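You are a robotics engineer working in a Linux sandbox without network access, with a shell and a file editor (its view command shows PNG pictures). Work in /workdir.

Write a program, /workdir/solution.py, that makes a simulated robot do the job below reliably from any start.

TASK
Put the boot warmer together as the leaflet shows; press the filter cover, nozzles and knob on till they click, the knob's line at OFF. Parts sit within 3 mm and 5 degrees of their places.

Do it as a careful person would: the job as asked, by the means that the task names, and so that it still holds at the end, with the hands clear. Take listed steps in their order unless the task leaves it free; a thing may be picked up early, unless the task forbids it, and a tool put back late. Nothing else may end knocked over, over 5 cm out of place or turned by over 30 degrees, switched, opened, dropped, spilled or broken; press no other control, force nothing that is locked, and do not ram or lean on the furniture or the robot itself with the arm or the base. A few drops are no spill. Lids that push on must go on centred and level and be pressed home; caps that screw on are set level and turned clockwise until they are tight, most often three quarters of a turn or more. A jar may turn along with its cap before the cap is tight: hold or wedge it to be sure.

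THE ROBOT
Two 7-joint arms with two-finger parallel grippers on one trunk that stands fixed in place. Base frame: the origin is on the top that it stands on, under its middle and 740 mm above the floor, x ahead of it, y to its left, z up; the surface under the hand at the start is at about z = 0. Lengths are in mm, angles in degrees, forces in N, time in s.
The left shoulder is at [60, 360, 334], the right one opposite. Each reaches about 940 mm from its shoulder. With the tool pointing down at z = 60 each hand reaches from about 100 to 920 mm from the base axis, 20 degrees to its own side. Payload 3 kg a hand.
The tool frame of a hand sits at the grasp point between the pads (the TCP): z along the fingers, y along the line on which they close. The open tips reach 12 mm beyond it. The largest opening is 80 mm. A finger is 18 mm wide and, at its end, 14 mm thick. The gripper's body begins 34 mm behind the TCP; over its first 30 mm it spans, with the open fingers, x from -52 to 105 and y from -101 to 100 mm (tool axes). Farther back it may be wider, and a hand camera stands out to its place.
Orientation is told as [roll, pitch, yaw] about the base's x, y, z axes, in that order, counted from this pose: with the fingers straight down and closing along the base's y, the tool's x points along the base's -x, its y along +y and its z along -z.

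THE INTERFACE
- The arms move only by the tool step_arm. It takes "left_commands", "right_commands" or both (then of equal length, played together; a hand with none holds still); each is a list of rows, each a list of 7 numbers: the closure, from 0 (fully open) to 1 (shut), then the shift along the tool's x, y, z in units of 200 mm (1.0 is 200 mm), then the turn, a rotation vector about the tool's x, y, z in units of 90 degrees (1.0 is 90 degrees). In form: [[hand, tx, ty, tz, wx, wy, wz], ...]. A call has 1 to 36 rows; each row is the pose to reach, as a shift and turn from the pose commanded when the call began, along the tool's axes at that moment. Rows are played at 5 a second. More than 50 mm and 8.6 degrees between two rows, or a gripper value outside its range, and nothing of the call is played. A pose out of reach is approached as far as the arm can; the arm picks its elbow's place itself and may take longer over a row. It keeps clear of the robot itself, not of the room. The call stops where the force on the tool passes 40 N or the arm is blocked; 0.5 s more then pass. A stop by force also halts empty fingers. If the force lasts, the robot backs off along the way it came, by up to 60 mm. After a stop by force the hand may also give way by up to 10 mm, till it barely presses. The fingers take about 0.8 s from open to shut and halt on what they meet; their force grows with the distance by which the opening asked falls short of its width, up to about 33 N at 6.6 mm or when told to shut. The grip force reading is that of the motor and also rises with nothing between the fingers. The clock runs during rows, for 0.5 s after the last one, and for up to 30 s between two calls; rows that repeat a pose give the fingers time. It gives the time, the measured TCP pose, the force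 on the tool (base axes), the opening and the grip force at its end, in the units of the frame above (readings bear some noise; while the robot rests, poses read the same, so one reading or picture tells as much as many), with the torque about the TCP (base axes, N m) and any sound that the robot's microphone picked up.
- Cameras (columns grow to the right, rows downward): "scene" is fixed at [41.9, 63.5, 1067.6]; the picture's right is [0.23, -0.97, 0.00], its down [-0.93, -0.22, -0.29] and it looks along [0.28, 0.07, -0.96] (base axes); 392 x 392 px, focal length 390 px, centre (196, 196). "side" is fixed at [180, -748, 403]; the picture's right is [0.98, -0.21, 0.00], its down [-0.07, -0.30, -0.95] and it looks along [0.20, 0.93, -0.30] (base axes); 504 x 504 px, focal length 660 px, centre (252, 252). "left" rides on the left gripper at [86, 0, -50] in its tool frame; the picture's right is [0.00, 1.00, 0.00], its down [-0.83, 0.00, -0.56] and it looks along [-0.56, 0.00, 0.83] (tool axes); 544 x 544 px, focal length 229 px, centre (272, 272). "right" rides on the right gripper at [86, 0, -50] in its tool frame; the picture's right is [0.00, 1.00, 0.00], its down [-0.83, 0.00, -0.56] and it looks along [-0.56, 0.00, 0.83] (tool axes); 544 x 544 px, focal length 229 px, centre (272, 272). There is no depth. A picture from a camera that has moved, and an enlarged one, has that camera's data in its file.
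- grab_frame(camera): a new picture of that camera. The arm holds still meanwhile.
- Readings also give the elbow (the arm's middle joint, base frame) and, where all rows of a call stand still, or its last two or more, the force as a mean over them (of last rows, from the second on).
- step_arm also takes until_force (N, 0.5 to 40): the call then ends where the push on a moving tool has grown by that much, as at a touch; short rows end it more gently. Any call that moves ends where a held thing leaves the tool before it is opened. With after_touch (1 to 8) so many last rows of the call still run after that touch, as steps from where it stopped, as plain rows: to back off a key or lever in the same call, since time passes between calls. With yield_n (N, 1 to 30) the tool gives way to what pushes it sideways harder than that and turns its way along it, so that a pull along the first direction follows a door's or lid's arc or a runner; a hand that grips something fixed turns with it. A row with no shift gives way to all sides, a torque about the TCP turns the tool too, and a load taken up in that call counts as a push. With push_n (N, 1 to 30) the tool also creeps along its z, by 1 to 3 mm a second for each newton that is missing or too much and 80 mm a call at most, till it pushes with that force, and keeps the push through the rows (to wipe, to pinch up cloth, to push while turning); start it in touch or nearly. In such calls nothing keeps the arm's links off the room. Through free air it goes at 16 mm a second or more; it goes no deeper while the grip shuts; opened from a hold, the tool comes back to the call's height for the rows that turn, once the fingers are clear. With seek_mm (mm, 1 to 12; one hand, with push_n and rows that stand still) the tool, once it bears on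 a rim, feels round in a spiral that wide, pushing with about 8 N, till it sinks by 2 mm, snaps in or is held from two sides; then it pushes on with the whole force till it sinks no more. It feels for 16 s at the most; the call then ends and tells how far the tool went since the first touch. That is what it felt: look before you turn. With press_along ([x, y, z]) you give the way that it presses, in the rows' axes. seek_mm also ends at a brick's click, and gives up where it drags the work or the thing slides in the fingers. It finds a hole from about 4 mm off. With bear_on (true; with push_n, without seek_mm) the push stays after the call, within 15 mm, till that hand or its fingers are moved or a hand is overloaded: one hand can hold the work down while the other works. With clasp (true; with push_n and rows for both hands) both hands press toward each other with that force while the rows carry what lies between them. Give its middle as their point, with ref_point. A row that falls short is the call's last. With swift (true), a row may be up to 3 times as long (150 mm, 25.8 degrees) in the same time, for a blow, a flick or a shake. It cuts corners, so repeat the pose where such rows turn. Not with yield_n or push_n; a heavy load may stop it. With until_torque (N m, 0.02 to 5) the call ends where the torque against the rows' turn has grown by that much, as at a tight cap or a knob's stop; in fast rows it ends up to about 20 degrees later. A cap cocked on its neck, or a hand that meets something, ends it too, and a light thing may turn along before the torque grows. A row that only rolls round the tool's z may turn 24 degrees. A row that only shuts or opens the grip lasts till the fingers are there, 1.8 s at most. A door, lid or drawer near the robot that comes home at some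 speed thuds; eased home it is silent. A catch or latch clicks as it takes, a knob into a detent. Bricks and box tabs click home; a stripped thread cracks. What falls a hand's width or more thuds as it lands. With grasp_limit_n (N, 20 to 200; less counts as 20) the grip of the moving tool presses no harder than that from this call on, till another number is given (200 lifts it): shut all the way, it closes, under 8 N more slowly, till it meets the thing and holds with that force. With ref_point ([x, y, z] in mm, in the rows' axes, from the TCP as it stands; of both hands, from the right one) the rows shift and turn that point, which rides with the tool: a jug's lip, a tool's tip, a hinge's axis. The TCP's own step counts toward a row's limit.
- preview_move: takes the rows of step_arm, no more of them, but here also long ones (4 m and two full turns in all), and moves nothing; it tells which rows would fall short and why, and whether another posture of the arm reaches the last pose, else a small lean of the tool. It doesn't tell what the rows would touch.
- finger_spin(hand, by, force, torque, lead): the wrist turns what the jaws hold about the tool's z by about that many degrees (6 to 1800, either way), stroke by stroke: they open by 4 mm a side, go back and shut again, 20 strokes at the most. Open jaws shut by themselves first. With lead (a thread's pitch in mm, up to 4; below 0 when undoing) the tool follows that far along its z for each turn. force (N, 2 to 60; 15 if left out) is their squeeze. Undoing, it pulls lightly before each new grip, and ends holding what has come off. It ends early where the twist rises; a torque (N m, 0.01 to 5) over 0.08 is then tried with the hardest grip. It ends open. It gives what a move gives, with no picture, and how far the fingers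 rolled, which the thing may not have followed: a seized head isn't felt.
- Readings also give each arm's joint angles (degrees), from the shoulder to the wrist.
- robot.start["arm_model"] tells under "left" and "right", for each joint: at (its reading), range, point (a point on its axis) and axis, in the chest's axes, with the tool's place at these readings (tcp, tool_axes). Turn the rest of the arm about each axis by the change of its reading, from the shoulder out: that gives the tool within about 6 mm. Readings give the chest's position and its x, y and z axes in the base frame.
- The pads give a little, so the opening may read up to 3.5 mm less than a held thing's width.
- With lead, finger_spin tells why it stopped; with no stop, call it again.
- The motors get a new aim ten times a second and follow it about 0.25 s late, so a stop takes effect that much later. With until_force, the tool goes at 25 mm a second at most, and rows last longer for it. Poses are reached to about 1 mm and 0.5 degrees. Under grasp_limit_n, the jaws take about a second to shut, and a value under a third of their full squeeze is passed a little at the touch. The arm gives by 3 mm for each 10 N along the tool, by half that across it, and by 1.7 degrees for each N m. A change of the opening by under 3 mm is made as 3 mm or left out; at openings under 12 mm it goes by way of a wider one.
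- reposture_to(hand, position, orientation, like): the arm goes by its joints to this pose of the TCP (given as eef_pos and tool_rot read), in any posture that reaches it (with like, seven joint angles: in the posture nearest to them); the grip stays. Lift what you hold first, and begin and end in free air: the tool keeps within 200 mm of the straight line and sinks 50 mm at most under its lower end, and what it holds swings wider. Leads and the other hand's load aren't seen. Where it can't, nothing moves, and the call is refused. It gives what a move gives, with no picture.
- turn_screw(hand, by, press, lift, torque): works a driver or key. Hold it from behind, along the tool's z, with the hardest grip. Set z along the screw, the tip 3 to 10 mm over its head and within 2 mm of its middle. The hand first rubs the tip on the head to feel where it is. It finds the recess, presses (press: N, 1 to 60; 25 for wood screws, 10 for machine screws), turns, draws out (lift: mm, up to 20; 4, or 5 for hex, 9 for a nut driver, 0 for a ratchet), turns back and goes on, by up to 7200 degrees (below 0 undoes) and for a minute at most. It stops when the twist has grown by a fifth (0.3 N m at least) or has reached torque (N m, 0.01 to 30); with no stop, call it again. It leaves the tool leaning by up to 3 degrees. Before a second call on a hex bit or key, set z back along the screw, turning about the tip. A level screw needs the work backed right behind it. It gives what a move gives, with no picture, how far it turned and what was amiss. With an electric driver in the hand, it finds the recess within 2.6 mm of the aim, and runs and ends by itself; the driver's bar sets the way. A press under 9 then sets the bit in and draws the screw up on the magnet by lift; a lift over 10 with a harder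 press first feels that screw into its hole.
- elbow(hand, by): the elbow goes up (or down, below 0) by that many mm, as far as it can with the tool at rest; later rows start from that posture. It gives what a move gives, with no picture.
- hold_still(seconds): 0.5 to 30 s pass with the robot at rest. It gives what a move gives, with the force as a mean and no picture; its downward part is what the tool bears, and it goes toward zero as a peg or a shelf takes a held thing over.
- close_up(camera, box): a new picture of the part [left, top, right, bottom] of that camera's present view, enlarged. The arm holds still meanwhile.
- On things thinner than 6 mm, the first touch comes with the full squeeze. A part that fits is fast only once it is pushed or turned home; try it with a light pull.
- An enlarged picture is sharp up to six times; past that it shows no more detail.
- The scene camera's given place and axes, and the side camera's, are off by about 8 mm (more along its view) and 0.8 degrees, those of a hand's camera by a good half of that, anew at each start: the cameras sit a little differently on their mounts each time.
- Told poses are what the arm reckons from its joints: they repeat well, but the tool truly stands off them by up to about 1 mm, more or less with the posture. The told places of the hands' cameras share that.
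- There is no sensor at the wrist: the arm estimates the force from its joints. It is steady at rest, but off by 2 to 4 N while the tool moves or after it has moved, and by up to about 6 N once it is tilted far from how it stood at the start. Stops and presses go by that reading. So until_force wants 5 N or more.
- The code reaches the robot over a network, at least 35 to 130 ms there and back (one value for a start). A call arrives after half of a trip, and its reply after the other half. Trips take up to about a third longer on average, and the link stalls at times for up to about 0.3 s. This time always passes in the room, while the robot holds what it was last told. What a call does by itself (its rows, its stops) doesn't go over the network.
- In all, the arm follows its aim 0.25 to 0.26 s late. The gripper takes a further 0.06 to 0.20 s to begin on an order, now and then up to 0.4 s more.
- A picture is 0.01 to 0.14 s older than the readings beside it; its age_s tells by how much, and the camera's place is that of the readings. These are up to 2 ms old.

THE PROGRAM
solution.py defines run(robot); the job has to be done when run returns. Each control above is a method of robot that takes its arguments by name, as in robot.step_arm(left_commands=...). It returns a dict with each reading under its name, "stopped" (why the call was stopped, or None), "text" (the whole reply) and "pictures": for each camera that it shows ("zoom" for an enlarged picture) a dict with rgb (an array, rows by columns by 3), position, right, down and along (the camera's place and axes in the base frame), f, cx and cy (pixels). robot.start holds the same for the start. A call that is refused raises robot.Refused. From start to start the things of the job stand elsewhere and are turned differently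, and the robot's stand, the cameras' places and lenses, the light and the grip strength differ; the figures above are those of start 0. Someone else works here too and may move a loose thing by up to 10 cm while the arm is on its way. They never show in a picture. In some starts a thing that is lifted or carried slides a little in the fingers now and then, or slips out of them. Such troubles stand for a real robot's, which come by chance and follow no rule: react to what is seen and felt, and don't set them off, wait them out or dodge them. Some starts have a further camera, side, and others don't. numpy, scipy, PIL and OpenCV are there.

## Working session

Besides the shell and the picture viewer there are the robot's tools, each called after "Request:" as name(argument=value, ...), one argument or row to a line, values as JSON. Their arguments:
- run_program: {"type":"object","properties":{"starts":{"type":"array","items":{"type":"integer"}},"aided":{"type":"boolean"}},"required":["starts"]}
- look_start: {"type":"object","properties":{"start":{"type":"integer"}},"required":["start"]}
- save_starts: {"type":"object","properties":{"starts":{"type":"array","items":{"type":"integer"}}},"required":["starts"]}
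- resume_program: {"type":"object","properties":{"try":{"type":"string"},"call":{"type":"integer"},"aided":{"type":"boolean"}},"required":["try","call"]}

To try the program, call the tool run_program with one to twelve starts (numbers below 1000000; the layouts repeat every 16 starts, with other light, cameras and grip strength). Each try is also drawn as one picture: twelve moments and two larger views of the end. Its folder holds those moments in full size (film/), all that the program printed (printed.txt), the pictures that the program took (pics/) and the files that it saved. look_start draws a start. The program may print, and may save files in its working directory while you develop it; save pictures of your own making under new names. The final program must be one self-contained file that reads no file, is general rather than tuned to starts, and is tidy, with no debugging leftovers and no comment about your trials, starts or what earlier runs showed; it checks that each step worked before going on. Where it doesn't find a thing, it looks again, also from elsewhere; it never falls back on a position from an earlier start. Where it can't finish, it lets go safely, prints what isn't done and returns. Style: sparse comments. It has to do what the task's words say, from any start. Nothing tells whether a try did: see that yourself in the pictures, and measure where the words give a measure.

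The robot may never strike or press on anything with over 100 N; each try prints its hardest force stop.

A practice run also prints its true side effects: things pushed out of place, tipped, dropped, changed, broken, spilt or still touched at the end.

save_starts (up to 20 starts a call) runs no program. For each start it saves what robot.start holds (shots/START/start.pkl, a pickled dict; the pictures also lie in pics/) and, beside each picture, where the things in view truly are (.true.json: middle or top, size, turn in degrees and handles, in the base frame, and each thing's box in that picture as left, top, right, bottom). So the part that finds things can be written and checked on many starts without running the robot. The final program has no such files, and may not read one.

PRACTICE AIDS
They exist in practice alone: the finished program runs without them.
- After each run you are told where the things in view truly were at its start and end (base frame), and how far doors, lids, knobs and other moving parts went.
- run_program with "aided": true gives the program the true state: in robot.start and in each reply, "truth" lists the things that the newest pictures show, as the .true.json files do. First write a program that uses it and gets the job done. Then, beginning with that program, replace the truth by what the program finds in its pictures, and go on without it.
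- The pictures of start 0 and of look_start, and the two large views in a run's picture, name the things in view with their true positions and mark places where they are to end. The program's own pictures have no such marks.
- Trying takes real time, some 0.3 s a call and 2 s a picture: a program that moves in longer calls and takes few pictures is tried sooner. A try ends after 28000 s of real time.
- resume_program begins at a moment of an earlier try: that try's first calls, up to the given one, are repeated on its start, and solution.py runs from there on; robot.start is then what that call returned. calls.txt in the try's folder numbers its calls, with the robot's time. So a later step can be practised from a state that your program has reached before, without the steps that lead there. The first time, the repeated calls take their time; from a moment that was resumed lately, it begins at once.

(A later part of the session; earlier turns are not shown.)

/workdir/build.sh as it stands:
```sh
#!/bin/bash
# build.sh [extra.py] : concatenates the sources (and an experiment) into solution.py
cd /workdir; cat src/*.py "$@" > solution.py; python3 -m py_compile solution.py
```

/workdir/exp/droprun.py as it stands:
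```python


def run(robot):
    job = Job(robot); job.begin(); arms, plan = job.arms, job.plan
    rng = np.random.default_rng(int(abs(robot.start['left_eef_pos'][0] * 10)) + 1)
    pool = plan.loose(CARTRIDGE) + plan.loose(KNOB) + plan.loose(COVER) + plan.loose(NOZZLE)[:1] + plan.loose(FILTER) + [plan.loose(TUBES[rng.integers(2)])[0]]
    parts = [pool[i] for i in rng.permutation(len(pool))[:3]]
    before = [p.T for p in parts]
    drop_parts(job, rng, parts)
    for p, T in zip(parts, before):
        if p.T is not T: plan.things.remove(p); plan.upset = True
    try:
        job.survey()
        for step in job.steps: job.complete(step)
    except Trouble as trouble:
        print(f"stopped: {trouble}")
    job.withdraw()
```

```bash
cd /workdir && cat src/g_task.py
```

```text
# ---------------------------------------------------------------- the job

ANY_SPIN = (0, 180, 25, -25, 155, -155, 60, -60, 120, -120)
# From the base's middle, for the left hand: the eye, the point looked at, and the tool's turns to choose from.
VIEWPOINTS = [((-140, 370, 480), (-100, 290, 0), ANY_SPIN), ((-40, 560, 440), (-40, 370, 0), ANY_SPIN),
              ((90, 390, 480), (60, 300, 0), ANY_SPIN), ((70, 40, 450), (35, 12, 0), (0, 20, -20, 180)),
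              ((-110, 90, 420), (-55, 27, 0), (70, 90, 50, 110, -70, -90))]
ENTERED = 8.0       # a part that stands less than this over its seat has found its way in
SEARCH_ORDER = (NOZZLE, FILTER, CARTRIDGE, KNOB, LONG_TUBE, COVER, SHORT_TUBE)


def shell_of(thing):
    return place(thing.T, np.vstack(thing.kind.pieces))


class Job:
    def __init__(self, robot):
        self.arms = Arms(robot)
        self.plan = self.arms.plan
        self.steps = leaflet_steps()
        self.way_out = None     # the hand that is down among the things, how far it has to rise, and to open
        self.way_back = None    # the transfer that would return the part in the hand
        self.handled = None     # the part that a hand last went for
        self.doubted = []       # places of things that seemed to have been moved

    def seat(self, step):
        return self.plan.base.T @ step.seat

    def fitted(self):
        return [step.part for step in self.steps if step.part]

    def tick_off(self, step, part):
        step.part, part.fitted, part.T = part, True, self.seat(step)

    def move_base(self, T):
        self.plan.base.T = T
        for step in self.steps:
            if step.part:
                step.part.T = self.seat(step)

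    # ------------------------------------------------------------ looking

    def look_round(self, middle, close=False):
        """Pictures from both hands all round the place; with close, enlarged ones of the base too."""
        views, zooms = [], []
        for hand, side in zip(HANDS, (1, -1)):
            for eye, target, spins in VIEWPOINTS:
                if self.arms.aim(hand, middle + np.multiply(eye, (1, side, 1)), middle + np.multiply(target, (1, side, 1)),
                                 side * np.array(spins)):
                    views.append(self.arms.picture(hand))
                    if close and eye[1] < 200:
                        zooms.append(self.arms.picture(hand, shell_of(self.plan.base)))
        return views, zooms

    def begin(self):
        arms, plan = self.arms, self.plan
        for hand in HANDS:
            arms.glide(hand, shifted(arms.tool(hand), 120 * Z))
        for hand in HANDS:
            arms.park(hand)
        plan.base = Chart([arms.picture("scene")]).find(BASE, usual_stances(BASE), 0.4)
        for _ in range(3):
            if plan.base:
                views, zooms = self.look_round(plan.base.T[:3, 3], True)
                if calibrate(plan.base, zooms + views) > 0.5:
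                    plan.home = plan.base.T
                    return self.take_stock(views, zooms)
            for camera in arms.cameras.values():
                camera.error = np.zeros(6)
            plan.base = Chart(self.look_round(400 * X)[0], plan.fixtures).find(BASE, usual_stances(BASE), 0.4)
        raise Trouble("the warmer's base can't be made out")

    def survey(self):
        """Finds everything anew."""
        arms, plan, base = self.arms, self.plan, self.plan.base
        for hand in HANDS:
            arms.park(hand)
        plan.unseen = plan.unseen + UNSEEN
        views, zooms = self.look_round(base.T[:3, 3], True)
        found = Chart(views, plan.fixtures).find(BASE, stances(BASE, range(-40, 41, 4), base.T[:3, :3]), 0.3)
        fits, before = [], base.T
        for T in [before] + ([found.T] if found else []):
            self.move_base(T)
            fits.append((settle_base(base, zooms, self.fitted(), (8, 8, 2))[0], base.T))
        share, T = max(fits, key=lambda fit: fit[0])
        self.move_base(T if share > 0.4 else before)
        if share <= 0.4:
            raise Trouble("the warmer's base can't be made out")
        if gap_between(T, before)[0] > 10:
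            plan.home = T
        self.take_stock(views, zooms)

    def take_stock(self, views, zooms):
        plan = self.plan
        chart, known = Chart(views, plan.fixtures), plan.loose() if plan.upset else []
        for thing in (plan.base, *self.fitted()):
            chart.add(thing)
        plan.things = chart.things
        step = next((step for step in self.steps if not step.part), None)
        if step and step.tried and (part := self.on_seat(step, zooms)):
            chart.add(part)
            if not step.clicks and (part.T - self.seat(step))[2, 3] < 2.5:
                self.tick_off(step, part)
        away = np.linalg.norm(GRID - plan.base.T[:3, 3], axis=-1)
        bias = -np.maximum(away - 350, 0) / 700
        chart.find(LEAFLET, usual_stances(LEAFLET), 0.05, bias)
        chart.find(BOARD, usual_stances(BOARD), 0.4, bias)
        for part in known:
            if part is not self.handled and chart.lacks(part.kind):
                chart.keep(part)

        def as_laid_out(kind):
            return chart.find(kind, usual_stances(kind), 0.1, bias, self.confirm)

        def fallen(kind):
            part = next(filter(None, (self.inspect(kind, guesses) for guesses in chart.heaps(kind, bias)[:3])), None)
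            if part:
                chart.add(part)
            return part

        for search, kind in itertools.product((fallen, as_laid_out) if plan.upset else (as_laid_out, fallen), SEARCH_ORDER):
            while chart.lacks(kind) and search(kind):
                pass
        plan.unseen = chart.clutter()
        plan.bare_table = GRID[::5, ::5][(chart.wood & grown(chart.table, -65) & (away < 480))[::5, ::5]]

    def on_seat(self, step, views):
        """The part that the views show on the step's seat, if any."""
        part = Thing(step.kind, self.seat(step))
        share, _ = adjust(part, in_views(all_edges, views, part, self.plan.things), slider(part), (1.5, 1.5, 2, 5), (8, 2, 1))
        return part if share > 0.55 and colour_share(part, views, self.plan.things) > 0.5 else None

    def close_look(self, part, eye, margin=6.0):
        """An enlarged picture of the part from the eye point, or None if no hand gets there."""
        for hand in sorted(HANDS, key=lambda h: abs(np.linalg.norm(part.middle - self.plan.chains[h].shoulder) - 450)):
            if self.arms.aim(hand, eye, part.middle, ANY_SPIN):
                view = self.arms.picture(hand, shell_of(part), margin)
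                if view.behind_robot(shell_of(part) - view.T[:3, 3]).mean() < 0.5:
                    return view
        return None

    def confirm(self, part, merit):
        """Takes a close look at a part that is doubtful or has to be turned a certain way."""
        if merit > 1.1 and part.upright and part.kind is not KNOB:
            return True
        view = self.close_look(part, part.middle * (1, 1, 0) + 380 * Z)
        if not view:
            return merit > 0.9
        share, _ = settle(part, [view], self.plan.things)
        if part.kind is KNOB:
            return knob_line(part, view)
        if not part.upright:
            which_way_up(part, [view], self.plan.things)
        return share + merit / 2 > 0.9

    def inspect(self, kind, guesses):
        """Looks from three sides at what may be a fallen part; returns the part if it is one."""
        part, things = Thing(kind, guesses[0]), self.plan.things
        eyes = part.middle * (1, 1, 0) + turn(Z, np.array([180, 60, 300, 120, 240, 0])) @ (240, 0, 370)
        eyes[:, 0] = eyes[:, 0].clip(100)
        shell = place(part.T, kind.shell)
        eyes = sorted(eyes, key=lambda eye: covered(eye, shell - eye, solids_of(things), -2, 1).mean() > 0.4)
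        views = list(itertools.islice(filter(None, (self.close_look(part, eye, 18) for eye in eyes)), 3))
        if not views or settle_tumbled(part, guesses, views, things) < 0.5 or colour_share(part, views, things) < 0.3:
            return None
        if kind is KNOB and part.upright and not any(knob_line(part, view) for view in views):
            return None
        self.plan.upset = True
        return part

    def watch(self, hand):
        """Makes sure that the things which the hand's camera shows near it have not been moved."""
        plan, view = self.plan, self.arms.picture(hand)
        for thing in (plan.base, *plan.loose()):
            near = room(self.arms.tool(hand)[None, None, :3, 3], thing.solids, 140.0)[0] < FAR
            if near and all(np.linalg.norm(thing.middle - place_) > 10 for place_ in self.doubted):
                before = thing.T
                share, sought = (settle_base if thing is plan.base else settle)(thing, [view], plan.things)
                thing.T = before
                if share < 0.3 and sought > 40:
                    self.doubted.append(thing.middle)
                    raise Trouble(f"the {thing.kind.name} seems to have been moved")

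    def find_base(self, hand):
        plan, before = self.plan, self.plan.base.T
        share, sought = settle_base(plan.base, [self.arms.picture(hand)], plan.things)
        if share < 0.42 or sought < 40:
            plan.base.T = before
            raise Trouble("the base is not where it was")
        self.move_base(plan.base.T)

    # ------------------------------------------------------------ handling

    def grasp(self, part, option):
        """Comes down on the part and shuts the jaws on it."""
        arms, plan, hand, grasp = self.arms, self.plan, option.hand, option.grasp
        arms.park(other_hand(hand))
        arms.jaws(hand, grasp.gap)
        plan.shunned.append((hand, part.T @ grasp.T))
        arms.travel(hand, option.q_above)
        plan.shunned.pop()
        arms.go(hand, shifted(part.T @ grasp.T, STAND_OFF * Z))
        self.watch(hand)
        if part.kind is COLLAR:
            seat = np.linalg.inv(plan.base.T) @ part.T
            self.find_base(hand)
            part.T = plan.base.T @ seat
        else:
            view, before = arms.picture(hand, shell_of(part), 20), part.T
            if settle(part, [view], plan.things)[0] < 0.4:
                part.T = before
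                raise Trouble(f"the {part.kind.name} is not where it was")
            if part.kind is KNOB and part.upright:
                knob_line(part, view)
        T = part.T @ grasp.T
        plan.shunned.append((hand, T))
        arms.go(hand, shifted(T, (STAND_OFF - 10) * Z), rest=0)
        self.way_out = hand, STAND_OFF, grasp.gap
        arms.go(hand, T, 10, 1, until_force=10)
        arms.jaws(hand, 0, grasp_limit_n=20 if part.kind in (FILTER, COLLAR) else 200)
        if not -4 - 22 * part.kind.soft < arms.gap(hand) - grasp.width < 2:
            raise Trouble(f"no hold on the {part.kind.name}")
        plan.shunned.pop()
        T = arms.tool(hand)
        part.T = shifted(part.T, -T[:3, 1] * (T[:3, 1] @ (part.middle - T[:3, 3])))
        arms.hold(hand, part)

    def sight_hold(self, view=None):
        """Measures how the part sits in the hand; False if that stays doubtful."""
        arms, part, hand = self.arms, self.arms.held, self.arms.holder
        view, before = view or arms.picture(hand, shell_of(part), 40), part.T
        share = settle_held(part, arms.tool(hand), arms.gap(hand), view, self.plan.things)
        if share < 0.3:
            part.T = before
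        elif part.kind is KNOB and part.upright:
            knob_line(part, view)
        arms.hold(hand, part)
        return share > 0.5

    def check_hold(self, view=None):
        if not self.sight_hold(view):
            raise Trouble(f"the {self.arms.held.kind.name} can't be made out in the hand")

    def back_out(self):
        hand, rise, gap = self.way_out
        if not self.arms.held:
            self.arms.jaws(hand, gap)
        self.arms.glide(hand, shifted(self.arms.tool(hand), rise * Z), 15, 1)
        self.way_out = None

    def let_go(self):
        self.arms.held = None
        self.back_out()

    def carry_over(self, transfer, rise):
        """Takes the held part through free air to this far over its goal."""
        arms, put = self.arms, transfer.put
        T = shifted(transfer.goal @ transfer.spin @ np.linalg.inv(arms.grip), rise * Z)
        q, arrived = self.plan.chains[put.hand].solve(T, [put.q_above])
        arms.travel(put.hand, q[0] if arrived[0] else put.q_above)

    def bring(self, transfer, rise, spins):
        """Carries the part over its goal, with a new plan whenever it has swung round in the fingers."""
        arms, part = self.arms, transfer.part
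        look = self.sight_hold if part.tumbled else self.check_hold
        for leg in range(4):
            if gap_between(transfer.put.grasp.T @ arms.grip, transfer.spin)[1] > 7:
                transfer = self.plan.onward(part, transfer.pick, arms.grip, transfer.goal, rise, spins, transfer.tip)
                if not transfer:
                    break
            elif leg:
                return transfer
            self.carry_over(transfer, rise)
            look()
        raise Trouble(f"the {part.kind.name} has swung round in the fingers")

    def carry_to(self, T, rise, **options):
        self.arms.go(self.arms.holder, shifted(T @ np.linalg.inv(self.arms.grip), rise * Z), **options)

    def sight_seat(self, step, views):
        """The step's seat as these views show it: on the base, or for a nozzle on its tube, which may lean."""
        plan, seat = self.plan, self.seat(step)
        tubes = [thing for thing in self.fitted() if thing.kind in TUBES and step.kind is NOZZLE]
        host = min(tubes, key=lambda tube: np.linalg.norm((tube.T - seat)[:2, 3]), default=plan.base)
        before = host.T
        share, _ = settle_mouth(host, views, plan.things) if tubes else settle_base(host, views, plan.things, (1.5, 1.5, 0.3))
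        seen, host.T = host.T @ np.linalg.inv(before) @ seat, before
        return seen if share > 0.4 else seat

    def line_up(self, step, spin):
        """Brings the held part just over its seat; returns the seat as the hand's camera sees it."""
        arms, hand, part = self.arms, self.arms.holder, self.arms.held
        self.carry_to(self.seat(step) @ spin, step.depth + HOVER - 8)
        self.find_base(hand)
        self.carry_to(self.seat(step) @ spin, step.depth + (HOVER if part.kind is NOZZLE else 9))
        mouth = place(self.seat(step), ring(32, step.depth))
        views = [arms.picture(hand, np.vstack([mouth, shell_of(part)])), arms.picture(hand)]
        self.check_hold(views[0])
        seat = self.sight_seat(step, views) @ spin
        self.carry_to(seat, step.depth + 4)
        if np.linalg.norm((part.T - seat)[:2, 3]) > 0.5:
            self.carry_to(seat, step.depth + 2)
        return seat

    def push_home(self, step, seat, seek):
        """Lowers the held part on to its seat and presses it; returns how far above its place it stays."""
        arms, hand, part = self.arms, self.arms.holder, self.arms.held

        def height():
            return part.T[2, 3] - seat[2, 3]

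        arms.clicked = False
        arms.glide(hand, shifted(seat @ np.linalg.inv(arms.grip), -5 * Z), 3, until_force=8)
        if height() > ENTERED:
            arms.bear_down(hand, 10, seek_mm=seek)
        if part.kind is not KNOB and (-7 if step.clicks else 2) < height() < max(step.depth - 4, ENTERED):
            arms.bear_down(hand, 29 if step.clicks else 15)
        if arms.clicked:
            return 0.0
        self.check_hold()
        return height()

    def fit(self, step, transfer):
        arms, part, hand, rise = self.arms, transfer.part, transfer.pick.hand, step.depth + HOVER
        for seek in (3, 5, 8):
            seat = self.line_up(step, transfer.spin)
            self.way_out, step.tried = (hand, rise, transfer.pick.grasp.gap), True
            height = self.push_home(step, seat, seek)
            if height < ENTERED:
                break
            self.back_out()
        else:
            raise Trouble(f"the {part.kind.name} does not go in")
        self.let_go()
        part.T = shifted(seat, height * Z)
        if not arms.clicked:
            seen = self.look_at_seat(part, seat, hand)
            if step.clicks or max(height, seen) > 3:
                self.press(step, part, seat, hand)
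        self.tick_off(step, part)

    def look_at_seat(self, part, seat, hand):
        """Makes sure that the part has stayed on its seat, the right way round; returns how high it seems to stand."""
        view = self.arms.picture(hand, shell_of(part), 20)
        share, _ = adjust(part, in_views(all_edges, [view], part, self.plan.things), slider(part), (1, 1, 1, 4), (6, 2, 1))
        if share < 0.3:
            raise Trouble(f"the {part.kind.name} does not sit in its place")
        if part.kind is KNOB and knob_line(part, view) and gap_between(part.T, seat)[1] > 3:
            raise Trouble("the knob's line is not at OFF")
        return part.T[2, 3] - seat[2, 3]

    def press(self, step, part, seat, hand):
        """Presses the part home with the fingertips, which can't turn it as the pads may."""
        arms = self.arms
        arms.jaws(hand, 6)
        T = arms.tool(hand)
        lowest = place(T, (9 * np.clip(-20 * T[2, 0], -1, 1), 0, 12))[0]
        home = shifted(T, seat[:3, 3] + part.kind.height * Z - lowest)
        arms.go(hand, shifted(home, (ENTERED + 5) * Z))
        self.way_out = hand, HOVER + ENTERED, 6
        arms.glide(hand, shifted(home, -5 * Z), 3, until_force=8)
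        arms.bear_down(hand, 29 if step.clicks else 12)
        if step.clicks and not arms.clicked:
            arms.glide(hand, shifted(arms.tool(hand), -12 * Z), 1)
        height = (arms.tool(hand) - home)[2, 3]
        self.let_go()
        if not (arms.clicked if step.clicks else height < 3):
            raise Trouble(f"the {part.kind.name} does not go home")

    def put_down(self, transfer):
        arms, part, hand = self.arms, self.arms.held, transfer.put.hand
        goal = transfer.goal @ transfer.spin
        self.carry_to(goal, 20, stride=15)
        self.way_out = hand, STAND_OFF, transfer.pick.grasp.gap
        arms.glide(hand, shifted(goal @ np.linalg.inv(arms.grip), -8 * Z), 3, until_force=6)
        part.T = shifted(goal, (part.T - goal)[:3, 3] * (1, 1, 0))
        self.let_go()

    def slide(self, transfer):
        arms, plan, collar, hand = self.arms, self.plan, transfer.part, transfer.pick.hand
        before = collar.T[:3, 3]
        shift = (transfer.goal[:3, 3] - before) * (1, 1, 0)
        goal = shifted(arms.tool(hand), shift + 3 * unit(shift))
        for _ in range(12):
            if (transfer.goal - collar.T)[:3, 3] @ unit(shift) > 3:
                arms.glide(hand, goal, 3, 2, until_force=25)
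        self.move_base(dragged(plan.base.T, before, collar.T[:3, 3] - before))
        self.let_go()
        self.find_base(hand)

    def rake(self, transfer, part, shift):
        """Pushes the part along the table with the foot of the held tube, and looks where it has got to."""
        arms, hand = self.arms, self.arms.holder
        self.watch(hand)
        self.way_out = hand, STAND_OFF, transfer.pick.grasp.gap
        self.carry_to(transfer.goal @ transfer.spin, 0, stride=5, until_force=10)
        part.T = shifted(part.T, shift)
        arms.glide(hand, shifted(arms.tool(hand), shift), 3, 2, until_force=12)
        arms.glide(hand, shifted(arms.tool(hand), -8 * unit(shift)), 8)
        self.free_hands()
        self.survey()

    def advance(self, step):
        """Makes one move toward the step: of its part, or of something in the way."""
        arms, seat = self.arms, self.seat(step)
        transfer = self.plan.next_transfer(step, seat) if self.plan.loose(step.kind) else None
        if not transfer:
            self.plan.shunned.clear()
            raise Trouble(f"no {step.kind.name} can be found and reached")
        part = self.handled = transfer.part
        tumbled = part.tumbled
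        self.grasp(part, transfer.pick)
        if part.kind is COLLAR:
            return self.slide(transfer)
        self.way_back = Transfer(part, part.T, transfer.pick, transfer.pick, 0)
        self.back_out()
        sure = self.sight_hold()
        if part.upright and (not sure or gap_between(np.linalg.inv(arms.grip), transfer.pick.grasp.T)[0] > 10):
            self.put_down(self.way_back)
        elif transfer.goal is seat:
            self.fit(step, self.bring(transfer, step.depth + HOVER, step.kind.spins))
        elif transfer.stroke:
            self.rake(self.bring(transfer, STAND_OFF, 24), *transfer.stroke)
        else:
            self.put_down(self.bring(transfer, STAND_OFF, 24))
            if tumbled:
                self.survey()

    def free_hands(self):
        """Backs out of whatever the hand was at, and sets down what it holds."""
        arms = self.arms
        if arms.held and arms.held.kind is COLLAR:
            arms.held = None
        if self.way_out:
            self.back_out()
        if arms.held:
            transfer = self.plan.put_away(arms.held, self.way_back.pick, arms.grip) or self.way_back
            self.plan.shunned.append((arms.holder, transfer.goal @ transfer.put.grasp.T))
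            self.carry_over(transfer, STAND_OFF)
            self.sight_hold()
            self.put_down(transfer)
            self.plan.shunned.pop()

    def complete(self, step):
        """Works at the step till it is done; after any trouble it looks at everything again."""
        troubles, unsure = 0, False
        for _ in range(30):
            try:
                if unsure:
                    self.free_hands()
                    self.survey()
                else:
                    self.advance(step)
                unsure = False
            except (Trouble, ValueError) as trouble:
                troubles, unsure = troubles + 1, True
                if troubles > 6:
                    raise
                print(f"{trouble}; looking again")
            if step.part:
                return
        raise Trouble(f"the {step.kind.name} can't be brought to its place")

    def withdraw(self):
        for _ in range(3):
            try:
                self.free_hands()
                for hand in HANDS:
                    self.arms.park(hand)
                return
            except (Trouble, ValueError) as trouble:
                print(f"the hands are not clear yet: {trouble}")

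    def run(self):
        try:
            self.begin()
            for step in self.steps:
                self.complete(step)
        except Exception as trouble:
            print(f"stopped: {trouble}")
            print("not fitted: " + ", ".join(step.kind.name for step in self.steps if not step.part))
        self.withdraw()


def run(robot):
    Job(robot).run()
```

```bash
cd /workdir && cat exp/debug.py | head -120; ./build.sh exp/debug.py exp/drop.py exp/droprun.py && echo built
```

```text
# ---- development logging
import time as _time, pickle as _pickle
np.set_printoptions(precision=1, suppress=True, linewidth=260)
_LOG = open('debug.txt', 'w', buffering=1)
def _say(*a): print(*a, file=_LOG)
_N = [0]; _ARMS = []
_print = print
def _say(*a): _print(*a, file=_LOG)
def print(*a):
    _say('PRINT', *a)
    if not str(a[0]).endswith('looking again'): _print(*a)
_call = Arms.call
def _logged(self, control, **k):
    if not _ARMS: _ARMS.append(self)
    _N[0] += 1
    try: r = _call(self, control, **k)
    except Trouble as e: _say(f'#{_N[0]}', e); raise
    h = k.get('hand') or ('left' if 'left_commands' in k else 'right')
    opts = {a: b for a, b in k.items() if not a.endswith('commands') and a not in ('position', 'orientation', 'like', 'hand', 'box', 'press_along')}
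    if control == 'step_arm' or r.get('stopped') or r.get('heard'):
        _say(f"  #{_N[0]} t{r['clock']} {control[:4]} {h[0]}", opts or '', self.tool(h)[:3, 3], 'F', np.array(r[h + '_ft_force']), 'gap', self.gap(h), r[h + '_gripper_force'],
             'touch' if 'as much as was asked' in str(r.get('stopped')) else ('STOP ' + str(r['stopped'])[:110]) if r.get('stopped') else '', ('HEARD ' + str(r['heard'])) if r.get('heard') else '', r.get(f'the {h} tool went since the first touch', ''))
    return r
Arms.call = _logged
def _overlay(view, things, name):
    im = np.ascontiguousarray(np.clip(255 * (view.rgb / 255) ** 0.75, 0, 255).astype(np.uint8))
    for th in things:
        pts = base_rims()[1] if th.kind is BASE else outline(view, th.kind.pieces, th.T, 70)[0]
        for u in view.project(place(th.T, pts)):
            if abs(u).max() < 3000: cv2.circle(im, tuple(((u - .5) * 16).astype(int).tolist()), 14, (255, 255, 0), -1, cv2.LINE_AA, 4)
    cv2.imwrite(f'v{_N[0]:03d}_{name}.jpg', im[..., ::-1])
def _plain(x):
    if isinstance(x, View): return dict(view=cv2.imencode('.jpg', np.uint8(x.rgb), [1, 97, cv2.IMWRITE_JPEG_SAMPLING_FACTOR, 0x111111])[1], told=x.told, f=x.f, centre=x.centre, error=x.camera.error, wood=x.camera.wood, hand=[_plain(s) for s in x.hand], arms=x.arms)
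    if isinstance(x, Solid): return dict(solid=(x.low, x.high, x.round, x.T))
    if isinstance(x, Thing): return dict(thing=x.kind.name, T=x.T, fitted=x.fitted)
    if isinstance(x, (list, tuple)): return [_plain(y) for y in x]
    return x
def _wrap_fit(name):
    f = globals()[name]
    def g(thing, *a, **k):
        views = [x for x in a if isinstance(x, View)] or next(x for x in a if isinstance(x, list))
        if len(views) > 2: return f(thing, *a, **k)
        rec = (name, _plain(thing), [_plain([y for y in x if y is not thing] if isinstance(x, list) else x) for x in a], k)
        T0 = thing.T; r = f(thing, *a, **k)
        rv = Rotation.from_matrix(thing.T[:3, :3] @ T0[:3, :3].T).as_rotvec(degrees=True)
        _say(f'    @{_N[0]} {name} {thing.kind.name} ->', thing.T[:3, 3], 'by', thing.T[:3, 3] - T0[:3, 3], rv, np.round(np.array(r, float), 2).tolist() if r is not None else '')
        tag = f'{name}_{thing.kind.name.split()[-1][:4]}'
        _overlay(views[0], [thing], tag)
        _pickle.dump(rec, open(f'v{_N[0]:03d}_{tag}.pkl', 'wb'))
        return r
    globals()[name] = g
for _n in ('settle', 'settle_mouth', 'settle_base', 'settle_held', 'knob_line', 'which_way_up'): _wrap_fit(_n)
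_next = Planner.next_transfer
def _next_logged(self, step, seat, *a, **k):
    _pickle.dump((_plain(self.things), _plain(self.unseen), self.bare_table, self.q, self.home, self.shunned, step.kind.name, seat), open(f'p{_N[0]:03d}.pkl', 'wb'))
    t0 = _time.process_time(); t = _next(self, step, seat, *a, **k)
    _say(f'== #{_N[0]}', step.kind.name, *((t.part.kind.name, t.part.middle, 'FIT' if t.goal is seat else f'ASIDE {t.goal[:3, 3]} tip {np.degrees(np.arccos(t.tip[2, 2].clip(-1, 1))):.0f}', t.pick.hand, 'tilt', t.pick.grasp.tilt, 'z', round(t.pick.grasp.T[2, 3]), 'cost', round(t.cost)) if t else ['NONE']), round(_time.process_time() - t0), 's')
    return t
Planner.next_transfer = _next_logged
_stock = Job.take_stock
def _stock_logged(self, views, *a, **k):
    _pickle.dump((_plain(views), _plain([self.plan.base] + self.fitted())), open(f'stock{_N[0]:03d}.pkl', 'wb'))
    r = _stock(self, views, *a, **k)
    _say(f'STOCK #{_N[0]}', ' '.join(f"{t.kind.name[:4] if t.kind in TUBES else t.kind.name.split()[-1][:4]}{'' if t.upright else '~'}({','.join(map(str, t.middle.round().astype(int)))})" for t in self.plan.things if not t.fitted))
    return r
Job.take_stock = _stock_logged
_confirm = Job.confirm
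def _confirm_logged(self, part, merit):
    n = _N[0]; r = _confirm(self, part, merit)
    if _N[0] > n: _say('  confirm', part.kind.name, part.middle, round(merit, 2), r)
    return r
Job.confirm = _confirm_logged
_tumbled = settle_tumbled
def settle_tumbled(part, guesses, views, things):
    _pickle.dump((_plain(part), guesses, _plain(views), _plain(things)), open(f'ins{_N[0]:03d}.pkl', 'wb'))
    m = part.middle; r = _tumbled(part, guesses, views, things)
    _say(f'  INSPECT #{_N[0]}', part.kind.name, m, '->', part.middle, 'tilt', round(np.degrees(np.arccos(part.T[2, 2].clip(-1, 1)))), 'share', round(r, 2), len(views), 'views', round(colour_share(part, views, things), 2))
    _overlay(views[0], [part], 'inspect')
    return r
_stays = Job.look_at_seat
def _stays_logged(self, part, seat, hand):
    global adjust
    f = adjust
    def g(thing, *b, **k):
        T0 = thing.T; r = f(thing, *b, **k); _say('    stays', thing.kind.name, thing.T[:3, 3] - seat[:3, 3], np.round(r, 2).tolist(), 'in hand', round((T0 - seat)[2, 3], 1)); return r
    adjust = g
    try: return _stays(self, part, seat, hand)
    finally:
        adjust = f
        if part.kind is KNOB: _say('    LINE', round(gap_between(part.T, seat)[1], 1))
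Job.look_at_seat = _stays_logged
_init = Trouble.__init__
def _trouble(self, *a): _say(f'TROUBLE #{_N[0]}', *a); _init(self, *a)
Trouble.__init__ = _trouble
built
```

Request:
run_program(
  starts=[0,2,4,5,8,11],
)

```text
start 0: the program ran to its end; ended at 1155 s after 680 calls; force stops 0; side effects: none; picture: runs/047_start0/film.png
truly, at the start (base frame, mm): warmer base middle [362.0, 135.0, 43.0], turned -88.0 degrees; long tube middle [215.0, 473.0, 80.0], turned -73.0 degrees; long tube middle [380.0, 480.0, 80.0], turned -34.0 degrees; short tube middle [467.0, 420.0, 50.0], turned -5.0 degrees; short tube middle [485.0, 74.0, 50.0], turned 74.0 degrees; charcoal cartridge middle [233.0, 304.0, 21.0], turned 122.0 degrees; charcoal cartridge middle [275.0, 390.0, 21.0], turned -83.0 degrees; air filter middle [169.0, 231.0, 12.0], turned 66.0 degrees; nozzle middle [355.0, -102.0, 21.0], turned 13.0 degrees; nozzle middle [339.0, -199.0, 21.0], turned 8.0 degrees; nozzle middle [429.0, -97.0, 21.0], turned -107.0 degrees; nozzle middle [460.0, -220.0, 21.0], turned 50.0 degrees; filter cover middle [188.0, 94.0, 14.0], turned 146.0 degrees; timer knob middle [282.0, -69.0, 10.0], turned -32.0 degrees; leaflet middle [617.0, 115.0, 133.0], turned -90.0 degrees; peg board middle [378.0, 380.0, 18.0], turned -90.0 degrees
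truly, at the end (base frame, mm): warmer base middle [362.0, 135.0, 43.0], turned -88.0 degrees; long tube middle [215.0, 473.0, 80.0], turned -73.0 degrees; long tube middle [380.0, 480.0, 80.0], turned -34.0 degrees; short tube middle [467.0, 420.0, 50.0], turned -5.0 degrees; short tube middle [477.0, -6.0, 16.0], turned -179.0 degrees; charcoal cartridge middle [233.0, 304.0, 21.0], turned 122.0 degrees; charcoal cartridge middle [275.0, 390.0, 21.0], turned -83.0 degrees; air filter middle [321.0, 134.0, 74.0], turned 173.0 degrees; nozzle middle [355.0, -102.0, 21.0], turned 13.0 degrees; nozzle middle [339.0, -199.0, 21.0], turned 8.0 degrees; nozzle middle [241.0, -161.0, 21.0], turned -90.0 degrees; nozzle middle [501.0, -281.0, 21.0], turned 36.0 degrees; filter cover middle [477.0, 77.0, 14.0], turned 67.0 degrees; timer knob middle [256.0, 126.0, 10.0], turned -117.0 degrees
stopped: no filter cover can be found and reached

start 2: the program ran to its end; ended at 2028 s after 1370 calls; force stops 0; side effects: none; picture: runs/047_start2/film.png
truly, at the start (base frame, mm): warmer base middle [360.0, 215.0, 43.0], turned -90.0 degrees; long tube middle [478.0, 468.0, 80.0], turned -31.0 degrees; long tube middle [277.0, 420.0, 80.0], turned -14.0 degrees; short tube middle [479.0, 279.0, 50.0], turned -77.0 degrees; short tube middle [184.0, 357.0, 50.0], turned 84.0 degrees; charcoal cartridge middle [208.0, 452.0, 21.0], turned 48.0 degrees; charcoal cartridge middle [547.0, 499.0, 21.0], turned -6.0 degrees; air filter middle [88.0, 101.0, 12.0], turned -6.0 degrees; nozzle middle [293.0, -6.0, 21.0], turned -153.0 degrees; nozzle middle [339.0, -107.0, 21.0], turned -94.0 degrees; nozzle middle [475.0, -31.0, 21.0], turned 148.0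 degrees; nozzle middle [504.0, -130.0, 21.0], turned -45.0 degrees; filter cover middle [164.0, 224.0, 14.0], turned -177.0 degrees; timer knob middle [242.0, -81.0, 10.0], turned 125.0 degrees; leaflet middle [624.0, 208.0, 133.0], turned -90.0 degrees; peg board middle [378.0, 480.0, 18.0], turned -90.0 degrees
truly, at the end (base frame, mm): warmer base middle [405.0, 187.0, 43.0], turned -99.0 degrees; long tube middle [467.0, 314.0, 142.0], turned -56.0 degrees; long tube middle [452.0, 225.0, 142.0], turned 39.0 degrees; short tube middle [437.0, 136.0, 112.0], turned -87.0 degrees; short tube middle [423.0, 47.0, 112.0], turned 26.0 degrees; charcoal cartridge middle [353.0, 123.0, 83.0], turned -100.0 degrees; charcoal cartridge middle [375.0, 265.0, 83.0], turned 80.0 degrees; air filter middle [364.0, 194.0, 74.0], turned 29.0 degrees; nozzle middle [452.0, 225.0, 229.0], turned -117.0 degrees; nozzle middle [437.0, 136.0, 169.0], turned -103.0 degrees; nozzle middle [467.0, 313.0, 229.0], turned -41.0 degrees; nozzle middle [423.0, 47.0, 169.0], turned -24.0 degrees; filter cover middle [364.0, 193.0, 76.0], turned 37.0 degrees; timer knob middle [342.0, 63.0, 73.0], turned -100.0 degrees

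start 4: the program ran to its end; ended at 1314 s after 844 calls; force stops 0; side effects: none; picture: runs/047_start4/film.png
truly, at the start (base frame, mm): warmer base middle [371.0, 233.0, 43.0], turned -91.0 degrees; long tube middle [167.0, 440.0, 80.0], turned 10.0 degrees; long tube middle [352.0, 582.0, 80.0], turned 124.0 degrees; short tube middle [244.0, 377.0, 50.0], turned -100.0 degrees; short tube middle [240.0, 439.0, 50.0], turned -67.0 degrees; charcoal cartridge middle [530.0, 552.0, 21.0], turned -110.0 degrees; charcoal cartridge middle [254.0, 516.0, 21.0], turned -158.0 degrees; air filter middle [183.0, 247.0, 12.0], turned 27.0 degrees; nozzle middle [324.0, 0.0, 21.0], turned 81.0 degrees; nozzle middle [297.0, -110.0, 21.0], turned 78.0 degrees; nozzle middle [407.0, 5.0, 21.0], turned 36.0 degrees; nozzle middle [496.0, -109.0, 21.0], turned -96.0 degrees; filter cover middle [167.0, 159.0, 14.0], turned 17.0 degrees; timer knob middle [150.0, 65.0, 10.0], turned 161.0 degrees; leaflet middle [584.0, 273.0, 133.0], turned -87.0 degrees
truly, at the end (base frame, mm): warmer base middle [371.0, 233.0, 43.0], turned -91.0 degrees; long tube middle [412.0, 278.0, 142.0], turned -95.0 degrees; long tube middle [413.0, 368.0, 142.0], turned 109.0 degrees; short tube middle [411.0, 188.0, 112.0], turned -101.0 degrees; short tube middle [410.0, 98.0, 112.0], turned -53.0 degrees; charcoal cartridge middle [329.0, 161.0, 83.0], turned -91.0 degrees; charcoal cartridge middle [330.0, 306.0, 83.0], turned 89.0 degrees; air filter middle [329.0, 233.0, 74.0], turned 15.0 degrees; nozzle middle [412.0, 278.0, 229.0], turned 132.0 degrees; nozzle middle [411.0, 188.0, 169.0], turned 91.0 degrees; nozzle middle [413.0, 368.0, 229.0],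 turned -9.0 degrees; nozzle middle [410.0, 98.0, 169.0], turned -52.0 degrees; filter cover middle [330.0, 234.0, 76.0], turned 1.0 degrees; timer knob middle [328.0, 102.0, 73.0], turned -90.0 degrees

start 5: the program ran to its end; ended at 1954 s after 1274 calls; force stops 0; side effects: none; picture: runs/047_start5/film.png
truly, at the start (base frame, mm): warmer base middle [363.0, 231.0, 43.0], turned -92.0 degrees; long tube middle [209.0, 497.0, 80.0], turned 28.0 degrees; long tube middle [178.0, 373.0, 80.0], turned 12.0 degrees; short tube middle [481.0, 566.0, 50.0], turned -176.0 degrees; short tube middle [273.0, 434.0, 50.0], turned 2.0 degrees; charcoal cartridge middle [483.0, 369.0, 21.0], turned 112.0 degrees; charcoal cartridge middle [272.0, 536.0, 21.0], turned 16.0 degrees; air filter middle [186.0, 305.0, 12.0], turned 95.0 degrees; nozzle middle [271.0, 11.0, 21.0], turned 176.0 degrees; nozzle middle [244.0, -97.0, 21.0], turned -112.0 degrees; nozzle middle [370.0, -49.0, 21.0], turned -51.0 degrees; nozzle middle [461.0, -63.0, 21.0], turned 44.0 degrees; filter cover middle [151.0, 157.0, 14.0], turned -126.0 degrees; timer knob middle [218.0, 81.0, 10.0], turned -111.0 degrees; leaflet middle [617.0, -515.0, 133.0], turned -90.0 degrees; peg board middle [378.0, 480.0, 18.0], turned -90.0 degrees
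truly, at the end (base frame, mm): warmer base middle [396.0, 226.0, 43.0], turned -101.0 degrees; long tube middle [462.0, 351.0, 142.0], turned -13.0 degrees; long tube middle [445.0, 263.0, 142.0], turned -44.0 degrees; short tube middle [428.0, 174.0, 112.0], turned -180.0 degrees; short tube middle [411.0, 86.0, 112.0], turned 18.0 degrees; charcoal cartridge middle [342.0, 163.0, 83.0], turned 79.0 degrees; charcoal cartridge middle [370.0, 305.0, 83.0], turned 79.0 degrees; air filter middle [356.0, 235.0, 74.0], turned 151.0 degrees; nozzle middle [462.0, 351.0, 229.0], turned 165.0 degrees; nozzle middle [445.0, 263.0, 229.0], turned -71.0 degrees; nozzle middle [428.0, 174.0, 169.0], turned -17.0 degrees; nozzle middle [410.0, 86.0, 169.0], turned 47.0 degrees; filter cover middle [356.0, 234.0, 76.0], turned -94.0 degrees; timer knob middle [331.0, 105.0, 73.0], turned -102.0 degrees

start 8: the program ran to its end; ended at 1335 s after 923 calls; force stops 0; side effects: none; picture: runs/047_start8/film.png
truly, at the start (base frame, mm): warmer base middle [408.0, 124.0, 43.0], turned -91.0 degrees; long tube middle [266.0, 344.0, 80.0], turned 48.0 degrees; long tube middle [233.0, 189.0, 80.0], turned -94.0 degrees; short tube middle [282.0, 483.0, 50.0], turned -99.0 degrees; short tube middle [253.0, 411.0, 50.0], turned -118.0 degrees; charcoal cartridge middle [540.0, 437.0, 21.0], turned -158.0 degrees; charcoal cartridge middle [199.0, 272.0, 21.0], turned 19.0 degrees; air filter middle [125.0, 171.0, 12.0], turned 59.0 degrees; nozzle middle [225.0, -126.0, 21.0], turned 140.0 degrees; nozzle middle [271.0, -209.0, 21.0], turned -73.0 degrees; nozzle middle [362.0, -103.0, 21.0], turned -44.0 degrees; nozzle middle [404.0, -249.0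, 21.0], turned -137.0 degrees; filter cover middle [219.0, 49.0, 14.0], turned 131.0 degrees; timer knob middle [175.0, -59.0, 10.0], turned 175.0 degrees; leaflet middle [609.0, 112.0, 133.0], turned -89.0 degrees; peg board middle [378.0, 380.0, 18.0], turned -90.0 degrees
truly, at the end (base frame, mm): warmer base middle [408.0, 124.0, 43.0], turned -91.0 degrees; long tube middle [450.0, 168.0, 142.0], turned -73.0 degrees; long tube middle [452.0, 258.0, 142.0], turned 174.0 degrees; short tube middle [448.0, 78.0, 112.0], turned -160.0 degrees; short tube middle [446.0, -12.0, 112.0], turned 136.0 degrees; charcoal cartridge middle [365.0, 53.0, 83.0], turned -92.0 degrees; charcoal cartridge middle [369.0, 197.0, 83.0], turned 89.0 degrees; air filter middle [367.0, 126.0, 74.0], turned 33.0 degrees; nozzle middle [450.0, 168.0, 229.0], turned -176.0 degrees; nozzle middle [448.0, 78.0, 169.0], turned -44.0 degrees; nozzle middle [452.0, 258.0, 229.0], turned -76.0 degrees; nozzle middle [446.0, -12.0, 169.0], turned -109.0 degrees; filter cover middle [367.0, 125.0, 76.0], turned 145.0 degrees; timer knob middle [364.0, -7.0, 73.0], turned -92.0 degrees

start 11: the program ran to its end; ended at 1659 s after 1155 calls; force stops 0; side effects: none; picture: runs/047_start11/film.png
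truly, at the start (base frame, mm): warmer base middle [352.0, 211.0, 43.0], turned -93.0 degrees; long tube middle [329.0, 491.0, 96.0], turned 27.0 degrees; long tube middle [485.0, 182.0, 80.0], turned -80.0 degrees; short tube middle [480.0, 502.0, 50.0], turned -105.0 degrees; short tube middle [485.0, 380.0, 50.0], turned 43.0 degrees; charcoal cartridge middle [268.0, 474.0, 21.0], turned -135.0 degrees; charcoal cartridge middle [96.0, 193.0, 21.0], turned 119.0 degrees; air filter middle [208.0, 295.0, 12.0], turned -62.0 degrees; nozzle middle [303.0, -55.0, 21.0], turned -62.0 degrees; nozzle middle [285.0, -163.0, 21.0], turned 87.0 degrees; nozzle middle [431.0, -51.0, 21.0], turned -125.0 degrees; nozzle middle [429.0, -187.0, 21.0], turned -124.0 degrees; filter cover middle [168.0, 108.0, 14.0], turned 46.0 degrees; timer knob middle [212.0, -104.0, 10.0], turned -107.0 degrees; leaflet middle [617.0, 215.0, 133.0], turned -90.0 degrees; peg board middle [378.0, 480.0, 18.0], turned -90.0 degrees
truly, at the end (base frame, mm): warmer base middle [398.0, 204.0, 43.0], turned -105.0 degrees; long tube middle [448.0, 237.0, 142.0], turned -33.0 degrees; long tube middle [472.0, 324.0, 142.0], turned -79.0 degrees; short tube middle [426.0, 150.0, 112.0], turned -105.0 degrees; short tube middle [402.0, 63.0, 112.0], turned -31.0 degrees; charcoal cartridge middle [377.0, 285.0, 83.0], turned -105.0 degrees; charcoal cartridge middle [340.0, 146.0, 83.0], turned -105.0 degrees; air filter middle [357.0, 214.0, 74.0], turned 35.0 degrees; nozzle middle [471.0, 324.0, 229.0], turned -47.0 degrees; nozzle middle [402.0, 63.0, 169.0], turned 117.0 degrees; nozzle middle [426.0, 150.0, 169.0], turned -171.0 degrees; nozzle middle [448.0, 237.0, 229.0], turned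 -34.0 degrees; filter cover middle [358.0, 215.0, 76.0], turned -53.0 degrees; timer knob middle [324.0, 87.0, 73.0], turned -105.0 degrees
```

```bash
cd /workdir && grep -E "DROP|TROUBLE|STOCK|INSPECT|== " runs/047_start0/debug.txt | cut -c1-330 | head -60; for s in 2 5 11; do echo $s; grep -E "DROP|TROUBLE|ASIDE" runs/047_start$s/debug.txt | cut -c1-200; done
```

```text
STOCK #57 base(361,135,43) leaf(592,115,132) boar(378,379,8) nozz(428,-97,21) nozz(354,-102,21) nozz(339,-199,21) nozz(459,-220,21) filt(169,231,12) cart(275,391,21) cart(234,304,21) knob(282,-70,10) long(380,481,80) long(214,473,80) cove(186,94,14) shor(467,420,50) shor(486,74,50)
DROP filter cover [424.6 157.9 181.4]
DROP timer knob [260.  120.  110.4]
DROP air filter [351.1  11.7 195.7]
  INSPECT #197 air filter [360.   67.1  79.7] -> [360.5  67.9  74.6] tilt 0 share 0.81 3 views 1.0
  INSPECT #216 timer knob [255.5 124.7  12.8] -> [255.9 125.8  10. ] tilt 0 share 0.77 3 views 0.95
  INSPECT #237 filter cover [474.8 -18.3  26.1] -> [475.8 -19.6  29.5] tilt 90 share 0.37 3 views 0.8
  INSPECT #258 filter cover [475.1   9.9  28.7] -> [479.9  65.2  25.6] tilt 104 share 0.46 3 views 0.91
  INSPECT #275 filter cover [-11.9 106.6 105.6] -> [ 10.4 108.1 132. ] tilt 134 share 0.07 3 views 0.14
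  INSPECT #292 short tube [478.2 -12.9  18.3] -> [476.7  -5.1  16. ] tilt 90 share 0.77 3 views 0.95
STOCK #292 base(361,135,43) leaf(592,115,132) boar(378,379,8) nozz(429,-97,21) nozz(354,-102,21) nozz(339,-199,21) nozz(459,-220,21) cart(276,390,21) cart(233,304,21) long(380,481,80) long(215,473,80) shor(467,420,50) filt(360,68,75) knob(256,126,10) shor~(477,-5,16) cove(477,77,14)
== #292 air filter air filter [360.5  67.9  74.6] FIT right tilt 0.0 z 28 cost 8 5 s
== #316 filter cover nozzle [428.6 -96.9  21. ] ASIDE [ 240. -160.    0.] tip 0 left tilt 0.0 z 26 cost 5 27 s
== #341 filter cover nozzle [ 459.4 -219.9   21. ] ASIDE [ 500. -280.    0.] tip 0 left tilt 0.0 z 26 cost 1 23 s
== #358 filter cover NONE 43 s
TROUBLE #358 no filter cover can be found and reached
  INSPECT #426 nozzle [ 498.9 -282.1   24.9] -> [ 500.2 -280.7   21. ] tilt 0 share 0.96 3 views 0.97
STOCK #426 base(361,135,43) leaf(592,115,132) boar(378,379,8) nozz(240,-161,21) nozz(354,-102,21) nozz(339,-199,21) cart(275,390,21) cart(233,304,21) long(380,481,80) long(215,473,80) shor(467,420,50) knob(256,126,10) shor~(477,-7,16) cove(477,77,14) nozz(500,-281,21)
== #426 filter cover NONE 44 s
TROUBLE #426 no filter cover can be found and reached
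STOCK #475 base(361,135,43) leaf(592,116,132) boar(378,380,8) nozz(240,-161,21) nozz(354,-102,21) nozz(339,-199,21) cart(275,390,21) cart(234,304,21) long(380,481,80) long(214,474,80) shor(467,420,50) knob(256,126,10) shor~(477,-7,16) cove(477,77,14) nozz(500,-282,21)
== #475 filter cover NONE 40 s
TROUBLE #475 no filter cover can be found and reached
STOCK #525 base(361,135,43) leaf(592,115,132) boar(378,379,8) nozz(240,-161,21) nozz(355,-102,21) nozz(339,-199,21) cart(275,390,21) cart(234,304,21) long(380,481,80) long(215,474,80) shor(467,420,50) knob(256,126,10) shor~(477,-7,16) cove(477,77,14) nozz(500,-282,21)
== #525 filter cover NONE 49 s
TROUBLE #525 no filter cover can be found and reached
STOCK #575 base(361,135,43) leaf(592,115,132) boar(378,379,8) nozz(240,-161,21) nozz(355,-102,21) nozz(339,-199,21) cart(275,390,21) cart(233,304,21) long(380,481,80) long(215,473,80) shor(466,420,50) knob(256,126,10) shor~(477,-7,16) cove(477,77,14) nozz(500,-282,21)
== #575 filter cover NONE 46 s
TROUBLE #575 no filter cover can be found and reached
STOCK #625 base(361,135,43) leaf(592,116,132) boar(378,379,8) nozz(240,-161,21) nozz(355,-102,21) nozz(339,-199,21) cart(275,390,21) cart(234,304,21) long(380,481,80) long(215,473,80) shor(467,420,50) knob(256,126,10) shor~(477,-7,16) cove(477,77,14) nozz(500,-282,21)
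== #625 filter cover NONE 47 s
TROUBLE #625 no filter cover can be found and reached
STOCK #675 base(361,135,43) leaf(592,115,132) boar(378,379,8) nozz(240,-161,21) nozz(354,-102,21) nozz(339,-199,21) cart(275,390,21) cart(233,305,21) long(380,481,80) long(215,473,80) shor(466,420,50) knob(256,126,10) shor~(477,-6,16) cove(477,77,14) nozz(500,-282,21)
== #675 filter cover NONE 45 s
TROUBLE #675 no filter cover can be found and reached
2
DROP filter cover [340.  -40.  106.4]
DROP charcoal cartridge [310.4 255.9 171.2]
== #253 charcoal cartridge long tube [277.8 419.7  80. ] ASIDE [140. 160.   0.] tip 0 right tilt -15.0 z 144 cost 6 10 s
TROUBLE #293 the charcoal cartridge has slipped out of the hand
== #367 charcoal cartridge short tube [479.9 278.3  50. ] ASIDE [ 100. -140.    0.] tip 0 left tilt 0.0 z 84 cost 2 6 s
== #386 charcoal cartridge socket [400.6 259.3  73. ] ASIDE [448.9 225.5  60. ] tip 0 right tilt 0.0 z 17 cost 6 5 s
TROUBLE #406 the base is not where it was
== #460 charcoal cartridge charcoal cartridge [210.2 349.5   9. ] ASIDE [191.  522.1   9. ] tip 0 left tilt 45.0 z 21 cost 46 81 s
== #557 charcoal cartridge charcoal cartridge [342.8 402.8  19.5] ASIDE [600. 540.   0.] tip 0 left tilt -30.0 z 27 cost 15 3 s
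TROUBLE #564 the charcoal cartridge is not where it was
== #642 charcoal cartridge charcoal cartridge [181.  541.2   9. ] ASIDE [220. 540.   0.] tip 10 left tilt -45.0 z 29 cost 19 6 s
== #765 charcoal cartridge charcoal cartridge [256.7 367.   10. ] ASIDE [240.4 479.    9. ] tip 0 left tilt 30.0 z 21 cost 54 43 s
== #858 charcoal cartridge charcoal cartridge [239.4 500.2   9. ] ASIDE [240. 540.   0.] tip 10 left tilt -45.0 z 29 cost 22 5 s
TROUBLE #1064 the long tube has slipped out of the hand
TROUBLE #1128 no clear way for the left arm
5
DROP charcoal cartridge [240.  -60.  103.3]
DROP short tube [520.  -60.  130.5]
DROP filter cover [291.6 203.3 175.1]
== #272 air filter socket [405.2 275.8  73. ] ASIDE [450.6 263.7  60. ] tip 0 right tilt 0.0 z 17 cost 5 9 s
== #286 air filter air filter [186.2 306.2  12. ] ASIDE [140. 140.   0.] tip 0 right tilt -30.0 z 26 cost 20 12 s
== #334 filter cover filter cover [247.   98.2  33.2] ASIDE [160. 140.   0.] tip 90 right tilt 135.0 z 16 cost 11 8 s
TROUBLE #340 the filter cover is not where it was
== #417 filter cover filter cover [244.1 105.8  16.7] ASIDE [160. 140.   0.] tip 107 right tilt -142.5 z 6 cost 26 7 s
== #515 filter cover filter cover [168.  144.   29.4] ASIDE [160. 180.   0.] tip 42 right tilt 82.5 z 18 cost 15 10 s
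== #681 charcoal cartridge charcoal cartridge [198.8 -59.4   7.9] ASIDE [140.4 147.4   9. ] tip 0 right tilt 15.0 z 21 cost 50 114 s
== #779 charcoal cartridge charcoal cartridge [161.2 142.9   9. ] ASIDE [160. 180.   0.] tip 10 left tilt -45.0 z 29 cost 28 6 s
TROUBLE #936 the knob's line is not at OFF
11
DROP timer knob [480.    0.   98.1]
DROP charcoal cartridge [ 340. -120.  110.]
== #187 air filter long tube [486.6 182.7  80. ] ASIDE [ 580. -160.    0.] tip 0 right tilt 0.0 z 144 cost 1 9 s
== #206 air filter socket [395.9 254.9  73. ] ASIDE [447.1 241.2  60. ] tip 0 right tilt 0.0 z 17 cost 5 8 s
TROUBLE #266 the filter cover has slipped out of the hand
TROUBLE #378 reposture_to was refused: it found no way there; nothing moved
== #411 charcoal cartridge charcoal cartridge [185.5 -81.9   9.2] ASIDE [ 200. -100.    0.] tip 15 left tilt 67.5 z 40 cost 25 4 s
== #533 timer knob nozzle [432.2 -49.4  21. ] ASIDE [200. -40.   0.] tip 0 left tilt 0.0 z 26 cost 1 3 s
== #551 timer knob timer knob [506.5 -37.3  15. ] ASIDE [ 393.1 -107.3   15. ] tip 0 left tilt 0.0 z 10 cost 36 72 s
== #639 timer knob timer knob [ 407.3 -106.5   15. ] ASIDE [ 380. -100.    0.] tip 37 right tilt -67.5 z 15 cost 15 10 s
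TROUBLE #654 the timer knob has slipped out of the hand
== #725 timer knob timer knob [394.9 -99.6  15.5] ASIDE [ 460. -100.    0.] tip 37 right tilt 90.0 z 10 cost 35 6 s
TROUBLE #832 the timer knob has slipped out of the hand
```

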